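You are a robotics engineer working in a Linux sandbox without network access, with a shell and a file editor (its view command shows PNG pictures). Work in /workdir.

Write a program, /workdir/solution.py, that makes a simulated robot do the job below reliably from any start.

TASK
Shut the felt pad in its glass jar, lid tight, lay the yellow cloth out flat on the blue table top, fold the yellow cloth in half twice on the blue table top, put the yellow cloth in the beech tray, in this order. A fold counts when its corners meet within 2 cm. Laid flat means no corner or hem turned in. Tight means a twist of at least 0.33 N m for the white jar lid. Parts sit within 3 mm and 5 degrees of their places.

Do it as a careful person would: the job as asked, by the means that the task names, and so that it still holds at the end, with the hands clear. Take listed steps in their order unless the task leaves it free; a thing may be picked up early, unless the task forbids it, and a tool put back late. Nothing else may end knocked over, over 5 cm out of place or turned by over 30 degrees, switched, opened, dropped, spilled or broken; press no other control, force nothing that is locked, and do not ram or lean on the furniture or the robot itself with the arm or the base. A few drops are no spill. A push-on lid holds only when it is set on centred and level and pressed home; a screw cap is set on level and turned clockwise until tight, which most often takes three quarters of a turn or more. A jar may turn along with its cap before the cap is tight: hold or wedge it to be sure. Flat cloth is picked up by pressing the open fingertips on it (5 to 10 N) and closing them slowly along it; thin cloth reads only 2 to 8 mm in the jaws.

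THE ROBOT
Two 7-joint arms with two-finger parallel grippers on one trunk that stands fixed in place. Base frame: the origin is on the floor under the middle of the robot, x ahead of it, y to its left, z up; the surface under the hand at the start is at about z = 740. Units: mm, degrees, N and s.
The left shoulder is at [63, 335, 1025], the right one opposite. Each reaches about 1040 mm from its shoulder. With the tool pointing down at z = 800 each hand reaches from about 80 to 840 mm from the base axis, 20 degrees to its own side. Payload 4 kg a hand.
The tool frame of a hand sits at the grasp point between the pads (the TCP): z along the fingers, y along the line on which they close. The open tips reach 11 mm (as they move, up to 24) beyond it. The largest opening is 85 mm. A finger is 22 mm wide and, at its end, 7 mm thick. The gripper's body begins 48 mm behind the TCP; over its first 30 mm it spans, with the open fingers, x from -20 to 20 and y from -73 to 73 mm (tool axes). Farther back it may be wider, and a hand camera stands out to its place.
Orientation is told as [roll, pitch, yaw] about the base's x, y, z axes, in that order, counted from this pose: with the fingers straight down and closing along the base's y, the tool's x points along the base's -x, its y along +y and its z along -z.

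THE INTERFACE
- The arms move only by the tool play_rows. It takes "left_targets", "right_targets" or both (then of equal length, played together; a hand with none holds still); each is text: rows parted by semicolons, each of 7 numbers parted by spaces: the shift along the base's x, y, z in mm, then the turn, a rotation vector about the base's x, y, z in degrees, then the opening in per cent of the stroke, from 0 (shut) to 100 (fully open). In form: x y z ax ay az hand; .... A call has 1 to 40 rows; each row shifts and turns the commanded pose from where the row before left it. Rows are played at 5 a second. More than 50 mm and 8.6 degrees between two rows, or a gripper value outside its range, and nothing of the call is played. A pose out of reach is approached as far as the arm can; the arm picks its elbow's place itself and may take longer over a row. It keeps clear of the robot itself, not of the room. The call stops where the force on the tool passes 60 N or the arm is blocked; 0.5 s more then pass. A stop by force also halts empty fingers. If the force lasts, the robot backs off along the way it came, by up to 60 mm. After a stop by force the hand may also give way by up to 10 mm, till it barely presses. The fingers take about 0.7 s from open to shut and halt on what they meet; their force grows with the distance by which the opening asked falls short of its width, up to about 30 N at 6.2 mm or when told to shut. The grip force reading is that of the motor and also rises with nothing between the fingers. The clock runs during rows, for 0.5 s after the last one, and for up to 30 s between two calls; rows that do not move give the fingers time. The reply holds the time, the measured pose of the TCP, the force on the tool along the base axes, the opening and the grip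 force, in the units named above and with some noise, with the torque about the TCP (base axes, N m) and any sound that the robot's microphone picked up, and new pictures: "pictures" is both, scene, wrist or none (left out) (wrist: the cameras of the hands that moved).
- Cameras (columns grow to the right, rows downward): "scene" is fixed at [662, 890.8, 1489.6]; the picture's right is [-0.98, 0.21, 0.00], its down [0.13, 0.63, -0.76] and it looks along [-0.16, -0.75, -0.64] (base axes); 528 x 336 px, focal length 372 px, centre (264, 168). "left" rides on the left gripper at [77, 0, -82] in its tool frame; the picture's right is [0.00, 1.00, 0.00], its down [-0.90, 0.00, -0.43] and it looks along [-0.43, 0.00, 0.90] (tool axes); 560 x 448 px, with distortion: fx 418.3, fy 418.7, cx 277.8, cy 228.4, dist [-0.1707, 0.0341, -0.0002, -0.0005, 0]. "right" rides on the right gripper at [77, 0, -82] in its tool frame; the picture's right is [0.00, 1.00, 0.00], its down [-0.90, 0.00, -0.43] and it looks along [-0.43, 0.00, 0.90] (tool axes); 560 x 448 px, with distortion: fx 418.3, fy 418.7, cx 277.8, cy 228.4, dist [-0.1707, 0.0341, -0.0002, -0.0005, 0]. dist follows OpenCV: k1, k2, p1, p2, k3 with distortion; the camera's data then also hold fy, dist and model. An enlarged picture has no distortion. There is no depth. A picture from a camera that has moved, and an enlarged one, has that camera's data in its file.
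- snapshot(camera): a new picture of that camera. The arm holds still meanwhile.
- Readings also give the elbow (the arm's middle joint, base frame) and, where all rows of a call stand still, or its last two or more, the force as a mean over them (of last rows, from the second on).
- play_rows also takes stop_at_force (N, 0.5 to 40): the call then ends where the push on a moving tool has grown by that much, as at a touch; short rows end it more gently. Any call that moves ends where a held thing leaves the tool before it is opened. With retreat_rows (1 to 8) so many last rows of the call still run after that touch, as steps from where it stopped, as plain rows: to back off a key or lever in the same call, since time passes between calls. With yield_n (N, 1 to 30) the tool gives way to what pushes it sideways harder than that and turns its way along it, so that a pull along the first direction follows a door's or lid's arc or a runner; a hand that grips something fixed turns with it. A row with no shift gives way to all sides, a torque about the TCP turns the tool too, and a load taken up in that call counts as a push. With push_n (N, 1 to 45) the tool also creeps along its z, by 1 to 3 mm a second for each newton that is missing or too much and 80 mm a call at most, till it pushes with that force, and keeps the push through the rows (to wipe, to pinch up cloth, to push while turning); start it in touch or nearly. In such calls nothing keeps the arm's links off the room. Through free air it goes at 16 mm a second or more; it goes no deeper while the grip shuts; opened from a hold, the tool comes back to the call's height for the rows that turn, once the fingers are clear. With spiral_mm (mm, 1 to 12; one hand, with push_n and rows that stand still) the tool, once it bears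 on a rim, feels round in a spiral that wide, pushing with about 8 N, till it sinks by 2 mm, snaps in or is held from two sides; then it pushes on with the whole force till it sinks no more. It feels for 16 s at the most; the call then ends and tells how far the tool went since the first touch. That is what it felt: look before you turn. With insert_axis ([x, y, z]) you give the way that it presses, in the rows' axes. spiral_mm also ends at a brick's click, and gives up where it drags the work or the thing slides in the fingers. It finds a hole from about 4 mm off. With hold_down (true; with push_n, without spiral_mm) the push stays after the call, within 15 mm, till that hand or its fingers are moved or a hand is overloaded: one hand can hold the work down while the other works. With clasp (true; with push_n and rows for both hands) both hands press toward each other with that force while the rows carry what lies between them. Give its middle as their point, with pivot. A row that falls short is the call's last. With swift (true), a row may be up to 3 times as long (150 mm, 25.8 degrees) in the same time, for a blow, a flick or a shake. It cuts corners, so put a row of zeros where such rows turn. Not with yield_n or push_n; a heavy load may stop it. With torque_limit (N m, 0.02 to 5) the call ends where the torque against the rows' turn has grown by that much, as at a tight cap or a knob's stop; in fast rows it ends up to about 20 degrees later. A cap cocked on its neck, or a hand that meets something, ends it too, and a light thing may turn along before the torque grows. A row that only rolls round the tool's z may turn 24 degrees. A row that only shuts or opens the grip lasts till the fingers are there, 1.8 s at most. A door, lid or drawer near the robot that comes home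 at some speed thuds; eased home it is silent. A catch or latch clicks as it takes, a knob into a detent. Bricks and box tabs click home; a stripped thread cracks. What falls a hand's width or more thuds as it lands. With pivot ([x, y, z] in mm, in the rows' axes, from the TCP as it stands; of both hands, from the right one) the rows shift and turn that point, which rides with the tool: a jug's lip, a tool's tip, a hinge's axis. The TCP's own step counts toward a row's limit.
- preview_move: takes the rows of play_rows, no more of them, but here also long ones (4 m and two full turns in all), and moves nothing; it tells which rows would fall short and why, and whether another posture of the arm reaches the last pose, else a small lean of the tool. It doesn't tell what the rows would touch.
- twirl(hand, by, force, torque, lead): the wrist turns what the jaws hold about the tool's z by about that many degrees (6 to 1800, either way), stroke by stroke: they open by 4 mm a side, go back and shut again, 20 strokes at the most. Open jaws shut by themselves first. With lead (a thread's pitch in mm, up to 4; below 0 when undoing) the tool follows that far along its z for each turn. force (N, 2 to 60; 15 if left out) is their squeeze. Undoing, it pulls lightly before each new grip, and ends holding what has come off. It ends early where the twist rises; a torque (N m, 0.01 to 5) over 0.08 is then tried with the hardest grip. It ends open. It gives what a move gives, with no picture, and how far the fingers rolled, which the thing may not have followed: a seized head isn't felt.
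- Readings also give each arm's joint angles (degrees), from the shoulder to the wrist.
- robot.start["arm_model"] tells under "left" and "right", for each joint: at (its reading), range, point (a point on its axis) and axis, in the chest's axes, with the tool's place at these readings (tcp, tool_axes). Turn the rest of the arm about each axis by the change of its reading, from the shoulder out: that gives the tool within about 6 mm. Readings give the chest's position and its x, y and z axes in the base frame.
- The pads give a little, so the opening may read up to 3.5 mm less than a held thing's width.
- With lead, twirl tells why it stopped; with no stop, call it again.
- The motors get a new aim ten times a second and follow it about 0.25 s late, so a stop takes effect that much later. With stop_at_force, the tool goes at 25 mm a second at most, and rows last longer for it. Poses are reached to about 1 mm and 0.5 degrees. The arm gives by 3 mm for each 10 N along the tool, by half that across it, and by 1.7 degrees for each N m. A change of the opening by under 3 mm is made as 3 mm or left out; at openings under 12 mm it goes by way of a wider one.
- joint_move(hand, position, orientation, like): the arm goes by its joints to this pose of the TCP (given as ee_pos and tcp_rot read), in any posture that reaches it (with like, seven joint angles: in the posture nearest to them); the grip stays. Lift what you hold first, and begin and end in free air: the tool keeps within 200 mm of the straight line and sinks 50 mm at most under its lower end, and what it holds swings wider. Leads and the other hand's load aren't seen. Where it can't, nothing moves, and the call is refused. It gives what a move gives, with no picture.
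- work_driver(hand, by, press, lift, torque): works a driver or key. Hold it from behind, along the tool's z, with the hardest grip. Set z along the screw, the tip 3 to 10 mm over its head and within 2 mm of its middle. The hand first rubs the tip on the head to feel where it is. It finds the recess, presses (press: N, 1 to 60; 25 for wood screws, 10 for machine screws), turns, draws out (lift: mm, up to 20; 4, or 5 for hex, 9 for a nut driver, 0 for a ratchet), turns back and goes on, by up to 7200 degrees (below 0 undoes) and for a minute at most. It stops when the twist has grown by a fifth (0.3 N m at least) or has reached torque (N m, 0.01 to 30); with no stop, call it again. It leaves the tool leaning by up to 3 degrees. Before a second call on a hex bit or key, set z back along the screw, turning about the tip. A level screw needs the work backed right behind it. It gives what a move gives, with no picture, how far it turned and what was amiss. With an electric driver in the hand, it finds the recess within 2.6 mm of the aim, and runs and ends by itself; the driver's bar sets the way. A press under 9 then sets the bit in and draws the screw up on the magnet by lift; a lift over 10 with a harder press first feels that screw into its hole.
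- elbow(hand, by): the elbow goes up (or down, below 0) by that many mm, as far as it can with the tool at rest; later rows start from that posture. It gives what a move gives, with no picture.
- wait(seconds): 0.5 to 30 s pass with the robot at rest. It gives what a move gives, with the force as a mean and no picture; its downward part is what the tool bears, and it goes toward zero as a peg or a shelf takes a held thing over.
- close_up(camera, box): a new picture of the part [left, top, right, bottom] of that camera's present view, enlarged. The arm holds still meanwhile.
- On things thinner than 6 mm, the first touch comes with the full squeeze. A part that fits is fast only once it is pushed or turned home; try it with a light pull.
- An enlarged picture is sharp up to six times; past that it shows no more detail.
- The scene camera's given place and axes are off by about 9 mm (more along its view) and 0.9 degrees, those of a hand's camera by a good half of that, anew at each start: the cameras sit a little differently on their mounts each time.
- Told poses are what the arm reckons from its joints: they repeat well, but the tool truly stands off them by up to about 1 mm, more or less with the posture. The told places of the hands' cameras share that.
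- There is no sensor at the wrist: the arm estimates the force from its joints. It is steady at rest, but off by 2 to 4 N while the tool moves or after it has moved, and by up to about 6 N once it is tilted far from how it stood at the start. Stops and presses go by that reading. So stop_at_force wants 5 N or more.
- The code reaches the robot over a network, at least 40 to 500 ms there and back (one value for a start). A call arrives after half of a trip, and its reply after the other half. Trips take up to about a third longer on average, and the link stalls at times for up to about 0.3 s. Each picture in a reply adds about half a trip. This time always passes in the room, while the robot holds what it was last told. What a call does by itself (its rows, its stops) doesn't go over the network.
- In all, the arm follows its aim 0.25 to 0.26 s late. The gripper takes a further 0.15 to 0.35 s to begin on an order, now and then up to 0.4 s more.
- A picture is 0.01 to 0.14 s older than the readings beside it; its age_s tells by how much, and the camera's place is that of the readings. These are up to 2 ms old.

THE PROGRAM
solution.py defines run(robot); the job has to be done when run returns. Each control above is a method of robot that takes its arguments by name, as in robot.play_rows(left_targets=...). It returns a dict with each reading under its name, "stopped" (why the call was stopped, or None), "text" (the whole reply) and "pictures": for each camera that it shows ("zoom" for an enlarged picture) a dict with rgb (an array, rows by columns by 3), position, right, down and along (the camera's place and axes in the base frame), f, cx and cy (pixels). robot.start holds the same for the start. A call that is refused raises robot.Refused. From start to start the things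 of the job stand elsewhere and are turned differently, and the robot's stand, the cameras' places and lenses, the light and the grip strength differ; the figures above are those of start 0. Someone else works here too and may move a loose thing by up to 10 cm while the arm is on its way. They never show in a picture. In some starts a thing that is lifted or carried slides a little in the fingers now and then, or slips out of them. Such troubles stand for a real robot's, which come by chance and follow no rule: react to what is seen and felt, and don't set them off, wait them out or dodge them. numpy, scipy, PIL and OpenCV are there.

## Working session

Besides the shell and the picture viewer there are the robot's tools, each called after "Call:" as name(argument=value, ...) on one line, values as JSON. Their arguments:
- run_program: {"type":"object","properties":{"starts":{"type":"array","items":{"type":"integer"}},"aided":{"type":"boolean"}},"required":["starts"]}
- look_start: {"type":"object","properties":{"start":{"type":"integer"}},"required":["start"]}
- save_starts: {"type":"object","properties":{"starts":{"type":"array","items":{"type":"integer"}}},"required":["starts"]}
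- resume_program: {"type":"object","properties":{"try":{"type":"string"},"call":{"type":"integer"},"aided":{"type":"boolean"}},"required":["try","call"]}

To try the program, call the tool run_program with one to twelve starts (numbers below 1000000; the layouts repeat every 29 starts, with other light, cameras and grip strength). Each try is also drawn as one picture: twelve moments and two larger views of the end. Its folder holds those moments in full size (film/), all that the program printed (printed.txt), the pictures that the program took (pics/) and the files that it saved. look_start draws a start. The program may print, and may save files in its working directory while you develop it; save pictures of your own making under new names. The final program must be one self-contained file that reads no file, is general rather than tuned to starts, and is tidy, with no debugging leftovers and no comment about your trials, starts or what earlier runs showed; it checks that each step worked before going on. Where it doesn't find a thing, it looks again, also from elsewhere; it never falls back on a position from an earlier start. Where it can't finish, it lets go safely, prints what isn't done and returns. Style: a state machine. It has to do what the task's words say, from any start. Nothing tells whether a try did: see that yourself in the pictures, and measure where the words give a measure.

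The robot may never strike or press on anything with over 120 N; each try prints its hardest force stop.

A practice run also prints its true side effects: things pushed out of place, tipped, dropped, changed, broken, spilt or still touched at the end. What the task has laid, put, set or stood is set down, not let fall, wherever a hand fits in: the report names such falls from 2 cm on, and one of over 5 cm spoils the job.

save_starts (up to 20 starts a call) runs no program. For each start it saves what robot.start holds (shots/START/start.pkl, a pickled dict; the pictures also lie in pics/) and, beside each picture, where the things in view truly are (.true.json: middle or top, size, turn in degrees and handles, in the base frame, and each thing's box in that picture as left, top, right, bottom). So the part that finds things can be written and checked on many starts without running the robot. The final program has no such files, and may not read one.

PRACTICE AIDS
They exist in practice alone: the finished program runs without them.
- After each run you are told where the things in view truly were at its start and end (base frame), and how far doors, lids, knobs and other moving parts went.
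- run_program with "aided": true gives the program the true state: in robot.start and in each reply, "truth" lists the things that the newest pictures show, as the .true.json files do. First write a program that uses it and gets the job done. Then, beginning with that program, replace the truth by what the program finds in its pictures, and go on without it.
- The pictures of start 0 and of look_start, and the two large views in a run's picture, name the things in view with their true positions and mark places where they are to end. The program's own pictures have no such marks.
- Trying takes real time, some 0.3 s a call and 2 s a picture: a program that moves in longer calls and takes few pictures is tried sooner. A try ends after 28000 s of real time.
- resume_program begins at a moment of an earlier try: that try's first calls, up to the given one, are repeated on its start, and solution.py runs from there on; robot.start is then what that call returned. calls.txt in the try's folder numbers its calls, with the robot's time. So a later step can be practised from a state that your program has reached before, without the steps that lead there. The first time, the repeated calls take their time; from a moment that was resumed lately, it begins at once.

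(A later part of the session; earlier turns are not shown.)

```bash
cd /workdir && cat src/h_job.py src/c_shape.py src/dev.py src/exp17.py
```

```text
# ---------------------------------------------------------------- the job

class Job:
    """The state machine. Each state does one step, checks it, and names the next state."""

    TRIES = {"begin": 3, "search": 8, "calibrate": 4, "stand_jar": 8, "free_things": 4, "pad": 8, "lid": 8, "tighten": 5,
             "park": 4, "flatten": 60, "second_fold": 12, "stow": 16, "check": 8}

    def __init__(self, robot):
        self.cell = Cell(robot)
        self.cloth = ClothWork(self.cell)
        self.jar = None
        self.calibrated = []
        self.swept = self.tugged = False
        self.tries = dict.fromkeys(self.TRIES, 0)
        self.to_do = ["the pad is not in the jar", "the lid is not tight", "the cloth has not lain flat",
                      "the cloth is not folded twice", "the cloth is not in the tray"]

    def run(self, state="begin"):
        while state and self.tries[state] < self.TRIES[state]:
            self.tries[state] += 1
            try:
                state = getattr(self, state)()
            except Trouble as trouble:
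                print(f"{state}: {trouble}")
                self.make_safe()
                state = self.after_trouble(state)
        self.make_safe()
        print("Not done: " + "; ".join(self.to_do) if self.to_do else "The job is done.")

    def make_safe(self):
        try:
            self.cell.let_go()
        except Trouble as trouble:
            print(f"letting go: {trouble}")

    def after_trouble(self, state):
        if state in ("calibrate", "stand_jar", "free_things", "pad", "lid", "tighten", "park"):
            return "search"
        return state

    def done(self, text):
        if text in self.to_do:
            self.to_do.remove(text)

    def begin(self):
        self.cell.find_top()
        for side in sorted(SIDES, key=lambda side: -abs(self.cell.top.rest(side).heading)):
            self.cell.arms.swing(side, self.cell.top.rest(side))
        self.cell.find_top()
        return "search"

    def search(self):
        cell = self.cell
        shut = SHUT_JAR in cell.places
        if not cell.search((SHUT_JAR,) if shut else (JAR, PAD, LID)):
            if not cell.tray or not cell.outline or not cell.places:
                raise Trouble("not all the things show")
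            return "free_things"
        self.jar = self.jar or JarWork(cell)
        if shut:
            return "tighten" if "the lid is not tight" in self.to_do else "park"
        return "calibrate" if not self.calibrated else "stand_jar"

    def calibrate(self):
        side = OTHER[self.jar.hand] if self.calibrated else self.jar.hand
        self.cell.calibrate(side, known=bool(self.calibrated))
        self.calibrated.append(side)
        return "pad" if len(self.calibrated) == 2 else "stand_jar"

    def stand_jar(self):
        if not self.jar.stand_jar(JAR):
            return "free_things"
        return "pad" if len(self.calibrated) == 2 else "calibrate"

    def free_things(self):
        outline = self.cloth.look()
        self.cloth.shove(outline)
        return "search"

    def pad(self):
        if not self.jar.pad_is_in():
            if not self.jar.fetch(PAD):
                return "free_things"
            self.jar.put_pad_in()
            return "pad"
        self.done("the pad is not in the jar")
        del self.cell.places[PAD]
        return "lid"

    def lid(self):
        if not self.jar.fetch(LID):
            return "free_things"
        self.jar.screw_lid_on()
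        return "tighten"

    def tighten(self):
        if not self.jar.stand_jar(SHUT_JAR):
            return "free_things"
        if not self.jar.tighten(0.6 if self.tries["tighten"] < 3 else 0.48):
            return "tighten"
        self.done("the lid is not tight")
        return "park"

    def park(self):
        return "flatten" if self.jar.park() else "free_things"

    def flatten(self):
        outline = self.cloth.look()
        if is_flat(outline) and self.cell.top.margin(outline.points) > 0.0:
            self.done("the cloth has not lain flat")
            if self.cloth.fold(outline, (0, 1), None, bias=3.0):
                return "second_fold"
        elif dog_ears(outline) and not self.swept:
            self.swept = True
            self.cloth.sweep(dog_ears(outline), outline)
            return "flatten"
        self.swept = False
        self.cloth.spread_out(outline)
        return "flatten"

    def second_fold(self):
        outline = self.cloth.look(TOP + 4.0)
        if fold_miss(outline, *self.cloth.size) > MISS[0] or not self.cloth.fold(outline, (0,), self.cloth.crease, bias=BIAS):
            return "flatten"
        self.tugged = False
        return "stow"

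    def stow(self):
        self.cell.look_at_tray()
        outline = self.cloth.look(TOP + 7.0)
        if fold_miss(outline, *self.cloth.size) > MISS[1]:
            return "flatten"
        if self.cloth.tow(outline, partial(tows, self.cell.top, self.cell.tray)):
            return "check"
        if self.tugged or not self.cloth.tow(outline, tugs):
            return "flatten"
        self.tugged = True
        return "stow"

    def check(self):
        outline = self.cloth.look(TRAY_FLOOR + 7.0)
        if self.cell.tray.margin(outline.points) < 2.0 or fold_miss(outline, *self.cloth.size) > MISS[2]:
            return "flatten"
        self.done("the cloth is not folded twice")
        self.done("the cloth is not in the tray")
        return None


def run(robot):
    Job(robot).run()


def find_tray(view, table):
    """The tray by its rim, or None if it does not show whole."""
    xy = table.grid(2.0, 30.0)
    wood = ndimage.binary_fill_holes(view.sample(view.wooden, xy, TRAY_RIM) > 0.5)
    found = blobs(cv2.morphologyEx(wood.astype(np.uint8), cv2.MORPH_OPEN,
                                   cv2.getStructuringElement(cv2.MORPH_ELLIPSE, (31, 31))))
    tray = Patch.around(xy[found[0][:, 1], found[0][:, 0]]) if found else None
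    return replace(tray, half=TRAY_HALF) if tray and np.abs(tray.half - TRAY_HALF).max() < 15.0 else None


@dataclass
class Corner:
    """A place on the cloth's outline to take it by: the way along the line to be held, the way into the cloth,
    and the best angle between the latter and the line on which the fingers close. The fingers stand `inset` along
    that line, the outer one `outer` into the cloth. An `exact` pinch can't be turned or shifted to fit."""
    point: np.ndarray
    along: np.ndarray
    inward: np.ndarray
    angle: float = 0.0
    inset: float = 9.0
    outer: float = 7.0
    exact: bool = False
    loose: bool = False
    roll: float = 0.0


@dataclass
class Outline:
    """The cloth's outline, anticlockwise at steps of 2 mm, and whether all of it showed."""
    points: np.ndarray
    whole: bool = True

    @staticmethod
    def through(points, whole=True):
        points = np.vstack([points, points[:1]])
        lengths = np.concatenate([[0.0], np.cumsum(np.linalg.norm(np.diff(points, axis=0), axis=1))])
        marks = np.arange(0.0, lengths[-1], 2.0)
        return Outline(np.column_stack([np.interp(marks, lengths, points[:, k]) for k in (0, 1)]), whole)

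    @staticmethod
    def find(view, table, level=TOP + 2.0):
        xy = table.grid(1.0, 60.0)
        yellow = ndimage.binary_closing(view.yellow, iterations=2)
        yellow &= ndimage.binary_dilation(ndimage.binary_erosion(yellow, iterations=2), iterations=5)
        found = blobs(view.sample(yellow, xy, level) > 0.5, least=2500)
        if not found:
            return None
        rows, columns = found[0][::-1, 1], found[0][::-1, 0]
        hidden = view.sample(ndimage.binary_dilation(view.hidden, iterations=3), xy[rows, columns][None], level)[0] > 0
        on_top = (np.abs(table.local(xy[rows, columns])) < table.half - 8.0).all(1)
        points = ndimage.gaussian_filter1d(xy[rows, columns], 1.2, axis=0, mode="wrap")
        return Outline.through(points, not (hidden & on_top).any())

    @property
    def share(self):
        """The part of the cloth's full area that the outline encloses."""
        return cv2.contourArea(self.points.astype(np.float32)) / CLOTH.prod()

    @property
    def middle(self):
        moments = cv2.moments(self.points.astype(np.float32))
        return np.array([moments["m10"], moments["m01"]]) / moments["m00"]

    def depth(self, xy):
        """How far inside of the outline a place lies."""
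        return cv2.pointPolygonTest(self.points.astype(np.float32), (float(xy[0]), float(xy[1])), True)

    def stretch(self, index, sense, start, end):
        """The points from start to end mm on from the index, forward (sense 1) or back (sense -1)."""
        return self.points[(index + sense * np.arange(int(start / 2), int(end / 2) + 1)) % len(self.points)]

    def way(self, index, sense, start=6.0, end=36.0):
        """The way that the outline takes from the index."""
        run = self.stretch(index, sense, start, end)
        return unit(run[len(run) // 2:].mean(0) - run[:len(run) // 2].mean(0))

    def angle(self, index):
        """The inner angle of the outline at the index."""
        return (bearing(self.way(index, -1)) - bearing(self.way(index, 1))) % 360.0

    def tips(self):
        """The indices of the outline's outer corners."""
        before, after = self.points - np.roll(self.points, 7, 0), np.roll(self.points, -7, 0) - self.points
        turns = wrap(np.degrees(np.arctan2(after[:, 1], after[:, 0]) - np.arctan2(before[:, 1], before[:, 0])))
        return np.flatnonzero((turns > 26.0) & (turns == ndimage.maximum_filter1d(turns, 17, mode="wrap")))

    def straight(self, index, sense):
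        """For how many mm the outline runs on from the index without a bend."""
        run = self.stretch(index, sense, 0.0, 410.0) - self.points[index]
        bows = np.abs(run @ left_of(units(run).T)) * (np.arange(len(run))[:, None] <= np.arange(len(run)))
        bent = bows.max(0) > 4.0 + 0.035 * np.linalg.norm(run, axis=1)
        return 2.0 * (np.argmax(bent) - 1 if bent.any() else len(run) - 1)

    def corner(self, first, second):
        """The corner that points out between two ways at right angles, by the stretches of outline next to it."""
        index = int((self.points @ (first + second)).argmax())
        near = self.stretch(index, 1, -40.0, 40.0)
        return first * np.percentile(near @ first, 88) + second * np.percentile(near @ second, 88)

    def corners(self):
        """The four corners of a roughly square-cornered outline, anticlockwise, starting with a long side."""
        box = Patch.around(self.points)
        return np.array([self.corner(box.u * i, box.v * j) for i, j in ((-1, -1), (1, -1), (1, 1), (-1, 1))])


def sides_of(corners):
    return np.linalg.norm(np.roll(corners, -1, 0) - corners, axis=1)


def side_corners(corners, k):
    """The two corners of the side from the k-th corner of a rectangle to the next."""
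    along = unit(corners[(k + 1) % 4] - corners[k])
    return [Corner(corners[k], along, left_of(along)), Corner(corners[(k + 1) % 4], -along, left_of(along))]


# ================================================================ dev only
import os, time, json, pickle, sys, traceback
LOG = open('log.txt', 'w')
START = int(os.path.basename(os.getcwd()).split('start')[-1]) if 'start' in os.path.basename(os.getcwd()) else -1
np.set_printoptions(precision=1, suppress=True, linewidth=200)
def log(*a): print(*a, file=LOG, flush=True)
class Enough(BaseException): pass
class Spy:
    def __init__(s, robot):
        s._r = robot; s.start = robot.start; s.Refused = robot.Refused; s.n = 0; s.truth = {}; s.t0 = time.time(); s.clock = 0
        s._see(robot.start)
    def _see(s, r):
        for x in r.get('truth') or []: s.truth[x['name']] = x
    def __getattr__(s, name):
        def f(**k):
            s.n += 1
            who = '<'.join([fr.name for fr in traceback.extract_stack()[::-1] if fr.name not in ('f', 'w', 'call', 'play', 'go', 'can_play', '<genexpr>', '<listcomp>', '<dictcomp>')][:2])
            opt = {a: b for a, b in k.items() if not a.endswith('_targets') and (a, b) != ('pictures', 'none') and a != 'insert_axis'}
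            try: r = getattr(s._r, name)(**k)
            except s.Refused as e:
                log(f'[{s.n}] {name} {who} {opt} REFUSED {e}'); s.n -= 1; raise
            if name == 'preview_move':
                if 'fall short' in r['text']: log(f'[{s.n}] PREVIEW {who}', r['text'].replace('\n', ' | ').replace('hand would fall short', '').replace('; another posture of the arm reaches the last pose', '')[:230])
                return r
            s._see(r); s.clock = r.get('clock') or s.clock
            hands = [h for h in SIDES if h + '_targets' in k or k.get('hand') == h]
            n = max([k[h + '_targets'].count(';') + 1 for h in SIDES if h + '_targets' in k], default=0)
            o = f"[{s.n}] {r.get('clock')}s {name if name != 'play_rows' else str(n) + 'r'} {who} {opt if opt and name != 'joint_move' else ''}"
            if 'left_ee_pos' in r:
                for h in hands:
                    P = read_pose(r, h)
                    o += f" |{h[0]} {P.p} h{P.heading:.0f} l{P.lean.round().astype(int)} F{np.array(r[h+'_contact_force'])} Mz{r[h+'_moment'][2]} gap {r[h+'_finger_gap']}/{r[h+'_grasp_force']:.0f}"
            extra = [l for l in r['text'].split('\n') if l.strip() and not l.startswith(('left_', 'right_', 'clock', 'chest', 'taken')) and 'joints allow' not in l]
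            if extra and name not in ('snapshot', 'close_up'): o += '\n      ! ' + ' | '.join(extra)[:260]
            log(o)
            return r
        return f
SPY = None; REC = []; JOB = None
LIMIT = float(os.environ.get('LIMIT', 0)) or None
def tcloth():
    c = SPY.truth.get('yellow cloth')
    if not c: return None
    q = np.array(c['own_corners']); d = cdist(q, q)
    return f"open {c['lies_open']} top {c['top_z']} q {q.astype(int).tolist()} sides {[int(d[i, (i + 1) % 4]) for i in range(4)]} diag {int(d[0, 2])},{int(d[1, 3])}"
def tthing(n):
    t = SPY.truth.get(n)
    return t and f"{n[-3:]} {t['centre']} yaw {t['yaw']} tilt {t['tilt']}"
NAMES = {'jar': 'glass jar', 'pad': 'felt pad', 'lid': 'white jar lid', 'shut jar': 'white jar lid'}
def hook(owner, name, after=None, before=None):
    f = owner[name] if isinstance(owner, dict) else getattr(owner, name)
    def w(*a, **k):
        if before: before(*a, **k)
        r = f(*a, **k)
        if after: after(r, *a, **k)
        return r
    if isinstance(owner, dict): owner[name] = w
    else: setattr(owner, name, w)
def rec(kind, **k):
    REC.append(dict(kind=kind, n=SPY.n, clock=SPY.clock, truth=dict(SPY.truth), **k)); pickle.dump(REC, open('rec.pkl', 'wb'))
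def err(disc, xy):
    t = SPY.truth.get(NAMES[disc.name]); return t and (xy - np.array(t['centre'][:2]))
LAST = {}
def _view(r, cell, cam): LAST['view'] = dict(picture=r.picture, mount=cell.mounts[cam].copy(), cast=np.array(cell.casts[cam]), cam=cam)
def _look(o, cloth, *a):
    c = o.corners(); T = cloth.cell.top
    log(f'  LOOK share {o.share:.3f} whole {o.whole} flat {is_flat(o)} sides {sides_of(c).round()} miss {cloth.size and round(fold_miss(o, *cloth.size))} TRUE', tcloth())
    px = View(LAST['view']['picture'], LAST['view']['mount']).pixels(np.column_stack([o.points, np.full(len(o.points), TOP)]))
    box = np.clip([*px.min(0) - 25, *px.max(0) + 25], 0, [560, 448, 560, 448]).astype(int).tolist()
    zoom = SPY.close_up(camera=LAST['view']['cam'], box=box)['pictures']['zoom']
    rec('look', zoom=zoom, points=o.points, view=LAST['view'], top=(T.centre, T.u, T.half), trail=cloth.trail, size=cloth.size, crease=cloth.crease, tray=(cloth.cell.tray.centre, cloth.cell.tray.u))
def _pinch(cloth, p):
    T = cloth.cell.top; fold = not next(iter(p.carry.holds.values())).gather
    log('  PLAN', f"fold {fold} span {p.carry.span:.0f}->{p.lay.span} cost {p.cost:.0f} turn {p.carry.turn:.0f} way {wrap(bearing(p.lane.way)-bearing(T.u)):.0f} edge {T.local(p.lane.edge).astype(int)}",
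        ' '.join(f"{s[0]}{T.local(h.point).astype(int)} cl{wrap(bearing(h.closing)-bearing(T.u)):.0f} tilt{norm(h.lean):.0f}" for s, h in p.carry.holds.items()))
    rec('plan', holds={s: (h.point, h.closing) for s, h in p.carry.holds.items()}, edge=p.lane.edge, way=p.lane.way, fold=fold, span=p.lay.span, lay=(p.lay.glide, p.lay.back, p.lay.smooth), variant=VARIANT.get('name'), cost=p.cost, turn=p.carry.turn)
BASE = 0
def plain(x):
    import dataclasses
    if isinstance(x, Disc): return ('Disc', x.name)
    if dataclasses.is_dataclass(x): return ('DC', type(x).__name__, {f.name: plain(getattr(x, f.name)) for f in dataclasses.fields(x)})
    if isinstance(x, dict): return {plain(k): plain(v) for k, v in x.items()}
    return x
def fancy(x):
    if isinstance(x, tuple) and len(x) and isinstance(x[0], str) and x[0] == 'Disc': return {d.name: d for d in SHOWN}[x[1]]
    if isinstance(x, tuple) and len(x) and isinstance(x[0], str) and x[0] == 'DC': return globals()[x[1]](**fancy(x[2]))
    if isinstance(x, dict): return {fancy(k): fancy(v) for k, v in x.items()}
    return x
STATES = {}
def save_state(job, name):
    import copy
    own = lambda o, skip: {k: v for k, v in vars(o).items() if k not in skip}
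    STATES[SPY.n + BASE] = copy.deepcopy(plain(dict(state=name, cell=own(job.cell, ('arms',)), asked=job.cell.arms.asked, hand=job.jar and job.jar.hand,
                         cloth=own(job.cloth, ('cell', 'arms')), job=own(job, ('cell', 'cloth', 'jar')))))
    pickle.dump(STATES, open('states.pkl', 'wb'))
def load_state(robot, run, n):
    global BASE
    BASE = n; S = fancy(pickle.load(open(f'/workdir/runs/{run}/states.pkl', 'rb'))[n]); job = Job(robot)
    vars(job.cell).update(S['cell']); vars(job.cloth).update(S['cloth']); vars(job).update(S['job']); job.cell.arms.asked = S['asked']
    job.tries = dict.fromkeys(Job.TRIES, 0)
    if S['hand']: job.jar = JarWork(job.cell); job.jar.hand = S['hand']
    return job, S['state']
def _state(name):
    def before(job):
        log(f'STATE {name} n={SPY.n + BASE} t={SPY.clock} real={time.time() - SPY.t0:.0f}')
        save_state(job, name)
        if STOP(name, SPY.clock): raise Enough()
    return before
STOP = lambda name, clock: clock > 660
for _n in Job.TRIES:
    if hasattr(Job, _n): hook(Job, _n, before=_state(_n))
hook(Cell, 'view', _view)
hook(Cell, 'search', lambda r, c, discs: log('  SEARCH', r, 'top', c.top.centre, f'{bearing(c.top.u):.1f}', c.top.half, 'tray', c.tray and (c.tray.centre, round(bearing(c.tray.u))), (SPY.truth.get('beech tray') or {}).get('centre'), (SPY.truth.get('beech tray') or {}).get('yaw'), {d.name: err(d, xy) for d, xy in c.places.items()}))
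hook(globals(), 'find_disc', lambda r, v, d, t, near=None, within=130., least=1., tray=None: within < 30 and log(f'  DISC {d.name} within {within} score {r[1]:.2f} err', err(d, r[0])))
hook(Cell, 'spot', lambda r, c, d, *a: log(f'  SPOT {d.name} gone {r:.1f} err', err(d, c.places[d]), *[tthing(n) for n in ('glass jar', 'white jar lid') if d is SHUT_JAR]))
hook(Cell, 'calibrate', lambda r, c, side, known: log('  CAL', side, c.mounts[side][:3], np.array2string(c.mounts[side][3:], precision=2), 'err', err(JAR, c.places[JAR])))
hook(ClothWork, 'look', _look)
hook(ClothWork, 'lay_down', before=_pinch)
hook(globals(), 'routes_to_tow', lambda r, T, o, cr, f: log('  STOW', len(r), r and (list(r[0][0]), len(r[0][1]), 'turn', round(wrap(bearing(r[0][2]) - bearing(cr))))))
hook(ClothWork, 'sweep', before=lambda c, cs, o: (log('  SWEEP', len(cs), [round(o.depth(x.point)) for x in cs]), rec('sweep', at=[x.point for x in cs])))
hook(ClothWork, 'stretch', lambda r, c, p: log(f'  STRETCH {p.carry.span:.0f} -> {p.carry.span * p.carry.spread:.0f}'))
def _follow(r, c, route, speed, pictures='none'):
    if PEEK and (c.size or not c.arms.asked): SPY.snapshot(camera='scene'); log('     now', tcloth())
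PEEK = False
hook(ClothWork, 'follow', _follow)
_print = print
def print(*a, **k):
    _print(*a, **k)
    if 'file' not in k: _print('PRINT', *a, file=LOG, flush=True)
_run = run
def main(robot): _run(robot)
def run(robot):
    global SPY
    SPY = Spy(robot)
    try: main(SPY)
    except Enough: log('ENOUGH')
    except Exception: log(traceback.format_exc()); print('EXC')
    log('END', SPY.clock, f'real {time.time() - SPY.t0:.0f}')

STOP = lambda name, clock: name == 'flatten' and clock > 1150
MODE = dict(tags=(), pics=(), name='')
def PEEKAT(c, tag):
    A = c.arms
    if tag not in MODE['tags'] + MODE['pics']: return
    if tag in MODE['pics']:
        ims = [SPY.snapshot(camera=s)['pictures'][s]['rgb'][:, :, ::-1] for s in SIDES]
        cv2.imwrite(f'my_{SPY.n:03d}_{tag}_{MODE["name"]}.png', np.vstack(ims))
    else: SPY.snapshot(camera='scene')
    log('   now', tag, *[f"{s[0]} {A.gap(s)}/{A.grip(s):.0f}" for s in SIDES], tcloth())
hook(Job, 'flatten', before=lambda job: MODE.update(tags=('ironed',), pics=(), name='fl'))
hook(Job, 'second_fold', before=lambda job: MODE.update(tags=('half', 'landed'), pics=('shut', 'hung'), name='f2'))
hook(Job, 'stow', before=lambda job: MODE.update(tags=('half', 'shut', 'opened'), pics=(), name='st'))
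```

```bash
cd /workdir && cat src/a_base.py
```

```text
"""Shut the pad in its jar, lay the cloth flat, fold it twice and put it in the tray."""
import heapq
import itertools
from dataclasses import dataclass, field, replace
from functools import cached_property, lru_cache, partial

import cv2
import numpy as np
from scipy import ndimage
from scipy.optimize import least_squares
from scipy.spatial.distance import cdist
from scipy.spatial.transform import Rotation

SIDES = ("left", "right")
OTHER = {"left": "right", "right": "left"}
SHOULDER = {"left": np.array([63.0, 335.0, 1025.0]), "right": np.array([63.0, -335.0, 1025.0])}
UPPER_ARM, FOREARM, WRIST = 420.8, 314.3, 309.5
STROKE = 85.0
TOP = 740.0
TRAVEL = TOP + 150.0
CAMERA = np.array([77.0, 0.0, -82.0])
UP = np.array([0.0, 0.0, 1.0])
DOWN = [0.0, 0.0, -1.0]
BLUE_TINTS = np.array([-0.28, -0.38])
TRAY_RIM, TRAY_FLOOR, TRAY_HALF = TOP + 35.0, TOP + 6.0, np.array([130.0, 125.0])
TOP_HALF = np.array([500.0, 232.0])
CLOTH = np.array([376.0, 347.0])

# Balls (x, y, z, radius) in the tool frame that enclose a hand and its camera.
HAND = np.array([[0, 0, 8, 16], [0, 45, -55, 28], [0, -45, -55, 28], [0, 0, -125, 42], [-38, 0, -105, 24],
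                 [80, 0, -100, 24], [55, 22, -155, 30], [55, -22, -155, 30], [0, 0, -220, 46],
                 [0, 0, -WRIST, 52]], float)
RADII = np.concatenate([HAND[:, 3], [76.0], np.full(9, 60.0)])  # with those round the shoulder and the links
STAND = np.array([165.0, 470.0, 890.0])  # the front, the ends and the top of the plate that the arms stand on
POST = 45.0  # the room to be left round the robot's middle


class Trouble(Exception):
    """A step did not work; the state machine decides how to go on."""


# ---------------------------------------------------------------- geometry

def norm(v):
    return float(np.linalg.norm(v))


def unit(v):
    return np.asarray(v, float) / max(norm(v), 1e-9)


def wrap(angle):
    return (angle + 180.0) % 360.0 - 180.0


def bearing(v):
    return float(np.degrees(np.arctan2(v[1], v[0])))


def ray(angle):
    return np.array([np.cos(np.radians(angle)), np.sin(np.radians(angle))])


def left_of(v):
    return np.array([-v[1], v[0]])


def turned(v, angle):
    c, s = ray(angle)
    return c * np.asarray(v) + s * left_of(v)


def at(xy, z):
    return np.array([xy[0], xy[1], z], float)


def tip_length(gap):
    """How far the fingertips stand beyond the TCP at this opening."""
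    return float(np.interp(gap, [0, 25, 40, 58, 72, 85], [24, 23.4, 22, 19, 15.5, 11]))


def leaning(lean):
    return cv2.Rodrigues(np.radians([lean[1], -lean[0], 0.0]))[0]


@lru_cache(maxsize=50000)
def tool_axes(heading, *lean):
    c, s = ray(heading)
    return leaning(lean) @ np.array([[c, s, 0.0], [s, -c, 0.0], [0.0, 0.0, -1.0]])


@dataclass
class Pose:
    """TCP place, bearing of the camera side, the way (degrees) that the fingers lean from straight down,
    and how much the pose is disliked where there is a choice."""
    p: np.ndarray
    heading: float
    lean: np.ndarray = (0.0, 0.0)
    cost: float = 0.0

    def __post_init__(self):
        self.p, self.lean = np.array(self.p, float), np.array(self.lean, float)

    @property
    def axes(self):
        return tool_axes(float(self.heading), *self.lean.tolist())

    @staticmethod
    def of(p, axes):
        z = axes[:, 2]
        lean = np.degrees(np.arctan2(norm(z[:2]), -z[2])) * unit(z[:2])
        return Pose(p, bearing((leaning(lean).T @ axes)[:, 0]), lean)

    def shifted(self, d):
        return replace(self, p=self.p + d)

    def raised(self, dz):
        return self.shifted(UP * dz)

    def carrying(self, local):
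        """The pose that puts this point of the tool, and not the TCP, at the place."""
        return self.shifted(-self.axes @ local)


def read_pose(reply, side):
    turn = Rotation.from_euler("xyz", reply[side + "_tcp_rot"], degrees=True).as_matrix()
    return Pose.of(reply[side + "_ee_pos"], turn @ np.diag([-1.0, 1.0, -1.0]))


def azimuth(side, p):
    return bearing(np.asarray(p)[:2] - SHOULDER[side][:2])


def spin(side, pose):
    return wrap(pose.heading - azimuth(side, pose.p))


def turn_about(a, b, axis):
    return np.degrees(np.arctan2((np.cross(a, b) * axis).sum(-1), (a * b).sum(-1)))


def units(vectors):
    return vectors / np.maximum(np.linalg.norm(vectors, axis=-1, keepdims=True), 1e-9)


def postures(side, poses):
    """For each pose, with the elbow up: whether the arm reaches it, its joint angles, and balls that enclose it."""
    p, axes = np.array([pose.p for pose in poses]), np.array([pose.axes for pose in poses])
    span = p - WRIST * axes[:, :, 2] - SHOULDER[side]
    d = np.linalg.norm(span, axis=1, keepdims=True)
    along = np.clip((UPPER_ARM ** 2 - FOREARM ** 2 + d * d) / (2 * d), 0.0, UPPER_ARM)
    upper = span / d * along + units(UP - span * span[:, 2:] / d ** 2) * np.sqrt(UPPER_ARM ** 2 - along ** 2)
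    fore = units(span - upper)
    hinge = units(np.cross(UP, span))
    bend = units(np.cross(fore, axes[:, :, 2]))
    bend[(bend * hinge).sum(1) < -0.3] *= -1.0
    mirror = 1.0 if side == "left" else -1.0
    joints = np.column_stack([
        -mirror * np.degrees(np.arctan2(span[:, 1], span[:, 0])), turn_about(UP, upper, hinge), np.zeros(len(p)),
        turn_about(upper, fore, hinge), mirror * turn_about(hinge, bend, fore), turn_about(fore, axes[:, :, 2], bend),
        mirror * turn_about(-bend, axes[:, :, 1], axes[:, :, 2])])
    reached = (d[:, 0] > 255.0) & (d[:, 0] < 722.0) & (np.abs(joints[:, [0, 5, 6]]) < [125.0, 110.0, 160.0]).all(1)
    links = [SHOULDER[side] + upper * part for part in (0.0, 0.2, 0.4, 0.6, 0.8, 1.0)]
    links += [SHOULDER[side] + upper + (span - upper) * part for part in (0.2, 0.4, 0.6, 0.8)]
    centres = np.concatenate([p[:, None] + np.einsum("nij,kj->nki", axes, HAND[:, :3]), np.stack(links, 1)], 1)
    return reached, joints, centres


def arm_gaps(left, right, tips=True):
    """The gap between the two arms, for each pairing of their sets of balls; with or without the fingertips."""
    apart = cdist(left.reshape(-1, 3), right.reshape(-1, 3)).reshape(len(left), len(RADII), len(right), len(RADII))
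    skip = 0 if tips else 1
    return (apart - RADII[:, None, None] - RADII)[:, skip:, :, skip:].min(axis=(1, 3))


@dataclass
class Patch:
    """A level rectangle with the axes u and v."""
    centre: np.ndarray
    u: np.ndarray
    half: np.ndarray

    @property
    def v(self):
        return left_of(self.u)

    def point(self, u, v):
        return self.centre + u * self.u + v * self.v

    @property
    def corners(self):
        return np.array([self.point(*self.half * signs) for signs in ((-1, -1), (1, -1), (1, 1), (-1, 1))])

    def local(self, xy):
        return (np.asarray(xy, float)[..., :2] - self.centre) @ np.array([self.u, self.v]).T

    def margin(self, xy):
        """How far inside of the edges the outermost of these points lies."""
        return float((self.half - np.abs(self.local(xy))).min())

    def grid(self, step, border=0.0):
        """Places all over it, in columns along u and rows along v."""
        u, v = np.meshgrid(*(np.arange(-size, size + 1e-6, step) for size in self.half + border))
        return self.centre + u[..., None] * self.u + v[..., None] * self.v

    @staticmethod
    def around(points):
        """The smallest one round the points, with u along its longer side."""
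        centre, size, angle = cv2.minAreaRect(np.asarray(points, np.float32))
        return Patch(np.array(centre), ray(angle + 90.0 * (size[0] < size[1])), np.array([max(size), min(size)]) / 2)


@dataclass
class Table(Patch):
    """The blue top: u runs along it to the right, v away from the robot, where a wall stands behind it.
    What the hands have to keep off is given as upright cylinders: x, y, top, radius."""
    things: np.ndarray = field(default_factory=lambda: np.zeros((0, 4)))

    @staticmethod
    def around(points):
        top = Patch.around(points)
        return Table(top.centre, top.u if top.v @ top.centre > 0 else -top.u, top.half)

    def room(self, centres, radii):
        """For each set of balls, its distance from the nearest of the things."""
        if not len(self.things):
            return np.full(len(centres), np.inf)
        beside = cdist(centres.reshape(-1, 3)[:, :2], self.things[:, :2]).reshape(*centres.shape[:2], -1) - self.things[:, 3]
        above = centres[:, :, 2:] - self.things[:, 2]
        return (np.hypot(np.maximum(beside, 0.0), np.maximum(above, 0.0)) - radii[:, None]).min(axis=(1, 2))

    def possible(self, side, poses, gap=0.0):
        """Those of the poses that the arm reaches without touching anything, the cheapest first, and the balls for each."""
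        if not poses:
            return [], []
        reached, joints, balls = postures(side, poses)
        off_wall = (self.local(balls)[:, :, 1] + RADII).max(1) < self.half[1] + 6.0
        off_top = (balls[:, 1:, 2] - RADII[1:]).min(1) > TOP + 2.0
        off_stand = ((np.dstack([balls[:, :, 0], np.abs(balls[:, :, 1]), balls[:, :, 2]]) - STAND).max(2) > RADII).all(1)
        off_post = (np.linalg.norm(balls[:, :, :2], axis=2) > RADII + POST).all(1)
        kept = np.flatnonzero(reached & off_wall & off_top & off_stand & off_post)
        if not len(kept):
            return [], []
        fingers = np.array([[0.0, k * (gap / 2 + out), tip_length(gap) - back] for k in (-1, 1) for out, back in ((2, 9), (10, 36))])
        centres = np.array([poses[i].p + fingers @ poses[i].axes.T for i in kept])
        room = self.room(np.concatenate([centres, balls[kept, 1:len(HAND)]], 1),
                         np.concatenate([[10.0, 15.0, 10.0, 15.0], HAND[1:, 3]]))
        costs = np.maximum(0.0, 20.0 - room) + np.maximum(0.0, 38.0 - joints[kept, 3])
        found = [(replace(poses[i], cost=poses[i].cost + cost), i) for i, cost, free in zip(kept, costs, room) if free > 1.0]
        found.sort(key=lambda item: item[0].cost)
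        return [pose for pose, _ in found], balls[[i for _, i in found]]

    def rest(self, side):
        """Where an arm waits, out to its own side."""
        out = 1.0 if side == "left" else -1.0
        way = out * (25.0 + 1.3 * max(0.0, out * bearing(self.v)))
        return Pose(at(SHOULDER[side][:2] + 390.0 * ray(way), 1060.0), way)

    def first(self, side, poses, gap=0.0):
        """The cheapest possible one of the poses, with the other arm at rest; or None."""
        poses, balls = self.possible(side, list(poses), gap)
        resting = postures(OTHER[side], [self.rest(OTHER[side])])[2]
        return next((pose for pose, arm in zip(poses, balls) if arm_gaps(arm[None], resting)[0, 0] > 20.0), None)

    def clear(self, side, pose):
        """The pose taken up and back to where the hand can travel and turn."""
        back = max(0.0, self.local(pose.p)[1] - self.half[1] + 150.0)
        pose = pose.shifted(at(-back * self.v, max(0.0, TRAVEL - pose.p[2])))
        span = pose.p - WRIST * pose.axes[:, 2] - SHOULDER[side]
        return pose.shifted(at(-unit(span[:2]) * 1.2 * max(0.0, norm(span) - 712.0), 0.0))

    def way(self, side, start, goal, gap=STROKE):
        """The steps from one pose to another by way of free air."""
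        return [Step(self.clear(side, start)), Step(self.clear(side, goal), gap), Step(goal)]

    def choose(self, offers, gap=0.0, apart=12.0):
        """Of the poses on offer for one or both hands, the cheapest possible that keep the arms apart; or None."""
        if len(offers) == 1:
            found = {side: self.first(side, poses, gap) for side, poses in offers.items()}
            return found if all(found.values()) else None
        found = {side: self.possible(side, poses, gap) for side, poses in offers.items()}
        if not all(poses for poses, _ in found.values()):
            return None
        (left, left_balls), (right, right_balls) = ((found[side][0][:28], found[side][1][:28]) for side in SIDES)
        gaps = arm_gaps(left_balls, right_balls)
        cost = np.add.outer([pose.cost for pose in left], [pose.cost for pose in right])
        cost = cost + 0.6 * np.clip(apart + 30.0 - gaps, 0.0, None) + 1e6 * (gaps < apart)
        i, j = np.unravel_index(cost.argmin(), cost.shape)
        return None if cost[i, j] >= 1e6 else {"left": left[i], "right": right[j]}


# ---------------------------------------------------------------- motion

@dataclass
class Step:
    """A straight stretch of a hand's way. No pose: stand still. No gap: keep the grip."""
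    pose: Pose = None
    gap: float = None
    speed: float = 230.0
    rows: int = 1
    ramp: bool = False


def rows_between(start, goal, swing, first_gap, last_gap, count):
    """Rows of shift, turn and opening (mm) from one pose to another, the heading changing by `swing`."""
    rows, axes = [], start.axes
    for part in np.arange(1, count + 1) / count:
        tool = Pose(goal.p, start.heading + swing * part, start.lean + (goal.lean - start.lean) * part).axes
        rows.append([*(goal.p - start.p) / count, *Rotation.from_matrix(tool @ axes.T).as_rotvec(degrees=True),
                     first_gap + (last_gap - first_gap) * part])
        axes = tool
    return rows


def targets(rows, part):
    """A part of each hand's rows as the robot takes them."""
    def text(row):
        return " ".join(f"{x:.3f}" for x in (*row[:6], np.clip(100.0 * row[6] / STROKE, 0.0, 100.0)))

    return {side + "_targets": "; ".join(map(text, rows[side][part])) for side in rows}


class Arms:
    """Plays ways of one or both hands as rows, and keeps the newest readings."""

    def __init__(self, robot):
        self.robot = robot
        self.reply = robot.start
        self.asked = {side: STROKE for side in SIDES}

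    def pose(self, side):
        return read_pose(self.reply, side)

    def gap(self, side):
        return self.reply[side + "_finger_gap"]

    def grip(self, side):
        return self.reply[side + "_grasp_force"]

    def force(self, side):
        return np.array(self.reply[side + "_contact_force"], float)

    def call(self, control, **arguments):
        try:
            reply = getattr(self.robot, control)(**arguments)
        except self.robot.Refused as refusal:
            raise Trouble(f"{control} was refused: {refusal}")
        if "left_ee_pos" in reply:
            self.reply = reply
        return reply

    def play(self, ways, pictures="none", **options):
        """Plays lists of steps, side by side; returns why the robot stopped early, or None."""
        rows = self._rows(ways)
        self.asked.update({side: rows[side][-1][-1] for side in ways})
        total = len(next(iter(rows.values())))
        for first in range(0, total, 40):
            reply = self.call("play_rows", pictures=pictures if first + 40 >= total else "none",
                              **targets(rows, slice(first, first + 40)), **options)
            if reply["stopped"]:
                return reply["stopped"]
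        return None

    def can_play(self, ways):
        """Asks the robot whether its arms could go these ways from where they stand."""
        try:
            return "fall short" not in self.call("preview_move", **targets(self._rows(ways, coarse=True), slice(40)))["text"]
        except Trouble:
            return False

    def _rows(self, ways, coarse=False):
        now = {side: (self.pose(side), self._spin(side), self.asked[side]) for side in ways}
        rows = {side: [] for side in ways}
        for steps in itertools.zip_longest(*ways.values(), fillvalue=Step()):
            stretches, count = {}, 1
            for side, step in zip(ways, steps):
                start, start_spin, gap = now[side]
                goal = step.pose or start
                now[side] = (goal, spin(side, goal) if step.pose else start_spin, gap if step.gap is None else step.gap)
                swing = wrap(azimuth(side, goal.p) - azimuth(side, start.p)) + now[side][1] - start_spin
                turn = 6.0 * max(norm(row[3:6]) for row in rows_between(start, goal, swing, gap, gap, 6))
                wanted = turn / 45.0 if coarse else max(step.rows, norm(goal.p - start.p) / (step.speed / 5), turn / 7.6)
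                count = max(count, int(np.ceil(wanted - 1e-6)))
                stretches[side] = (start, goal, swing, gap if step.ramp else now[side][2], now[side][2])
            for side in ways:
                rows[side] += rows_between(*stretches[side], count)
        return rows

    def _spin(self, side):
        """The hand's heading from its arm's azimuth, counted on the side that the last joint stands on."""
        pose = self.pose(side)
        joint = self.reply[side + "_joint angles"][6] * (-1.0 if side == "left" else 1.0)
        return joint + wrap(spin(side, pose) - joint)

    def go(self, ways, tolerance=6.0, **options):
        """Plays the ways through free air and makes sure that the hands got to their ends."""
        stopped = self.play(ways, **options)
        goals = {side: [step for step in way if step.pose][-1:] for side, way in ways.items()}
        goals = {side: way for side, way in goals.items() if way}
        if not stopped and self._miss(goals) > tolerance:
            stopped = self.play(goals, **options)
        if stopped or self._miss(goals) > tolerance:
            raise Trouble(stopped or "a hand fell short of its aim")

    def _miss(self, goals):
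        misses = [max(norm(way[0].pose.p - self.pose(side).p),
                      np.degrees(Rotation.from_matrix(way[0].pose.axes @ self.pose(side).axes.T).magnitude()))
                  for side, way in goals.items()]
        return max(misses, default=0.0)

    def swing(self, side, pose):
        """Goes to a pose in free air by the joints, ending with the elbow up."""
        angles = Rotation.from_matrix(pose.axes @ np.diag([-1.0, 1.0, -1.0])).as_euler("xyz", degrees=True)
        self.call("joint_move", hand=side, position=pose.p.round(1).tolist(), orientation=angles.round(2).tolist(),
                  like=postures(side, [pose])[1][0].round(1).tolist())
```

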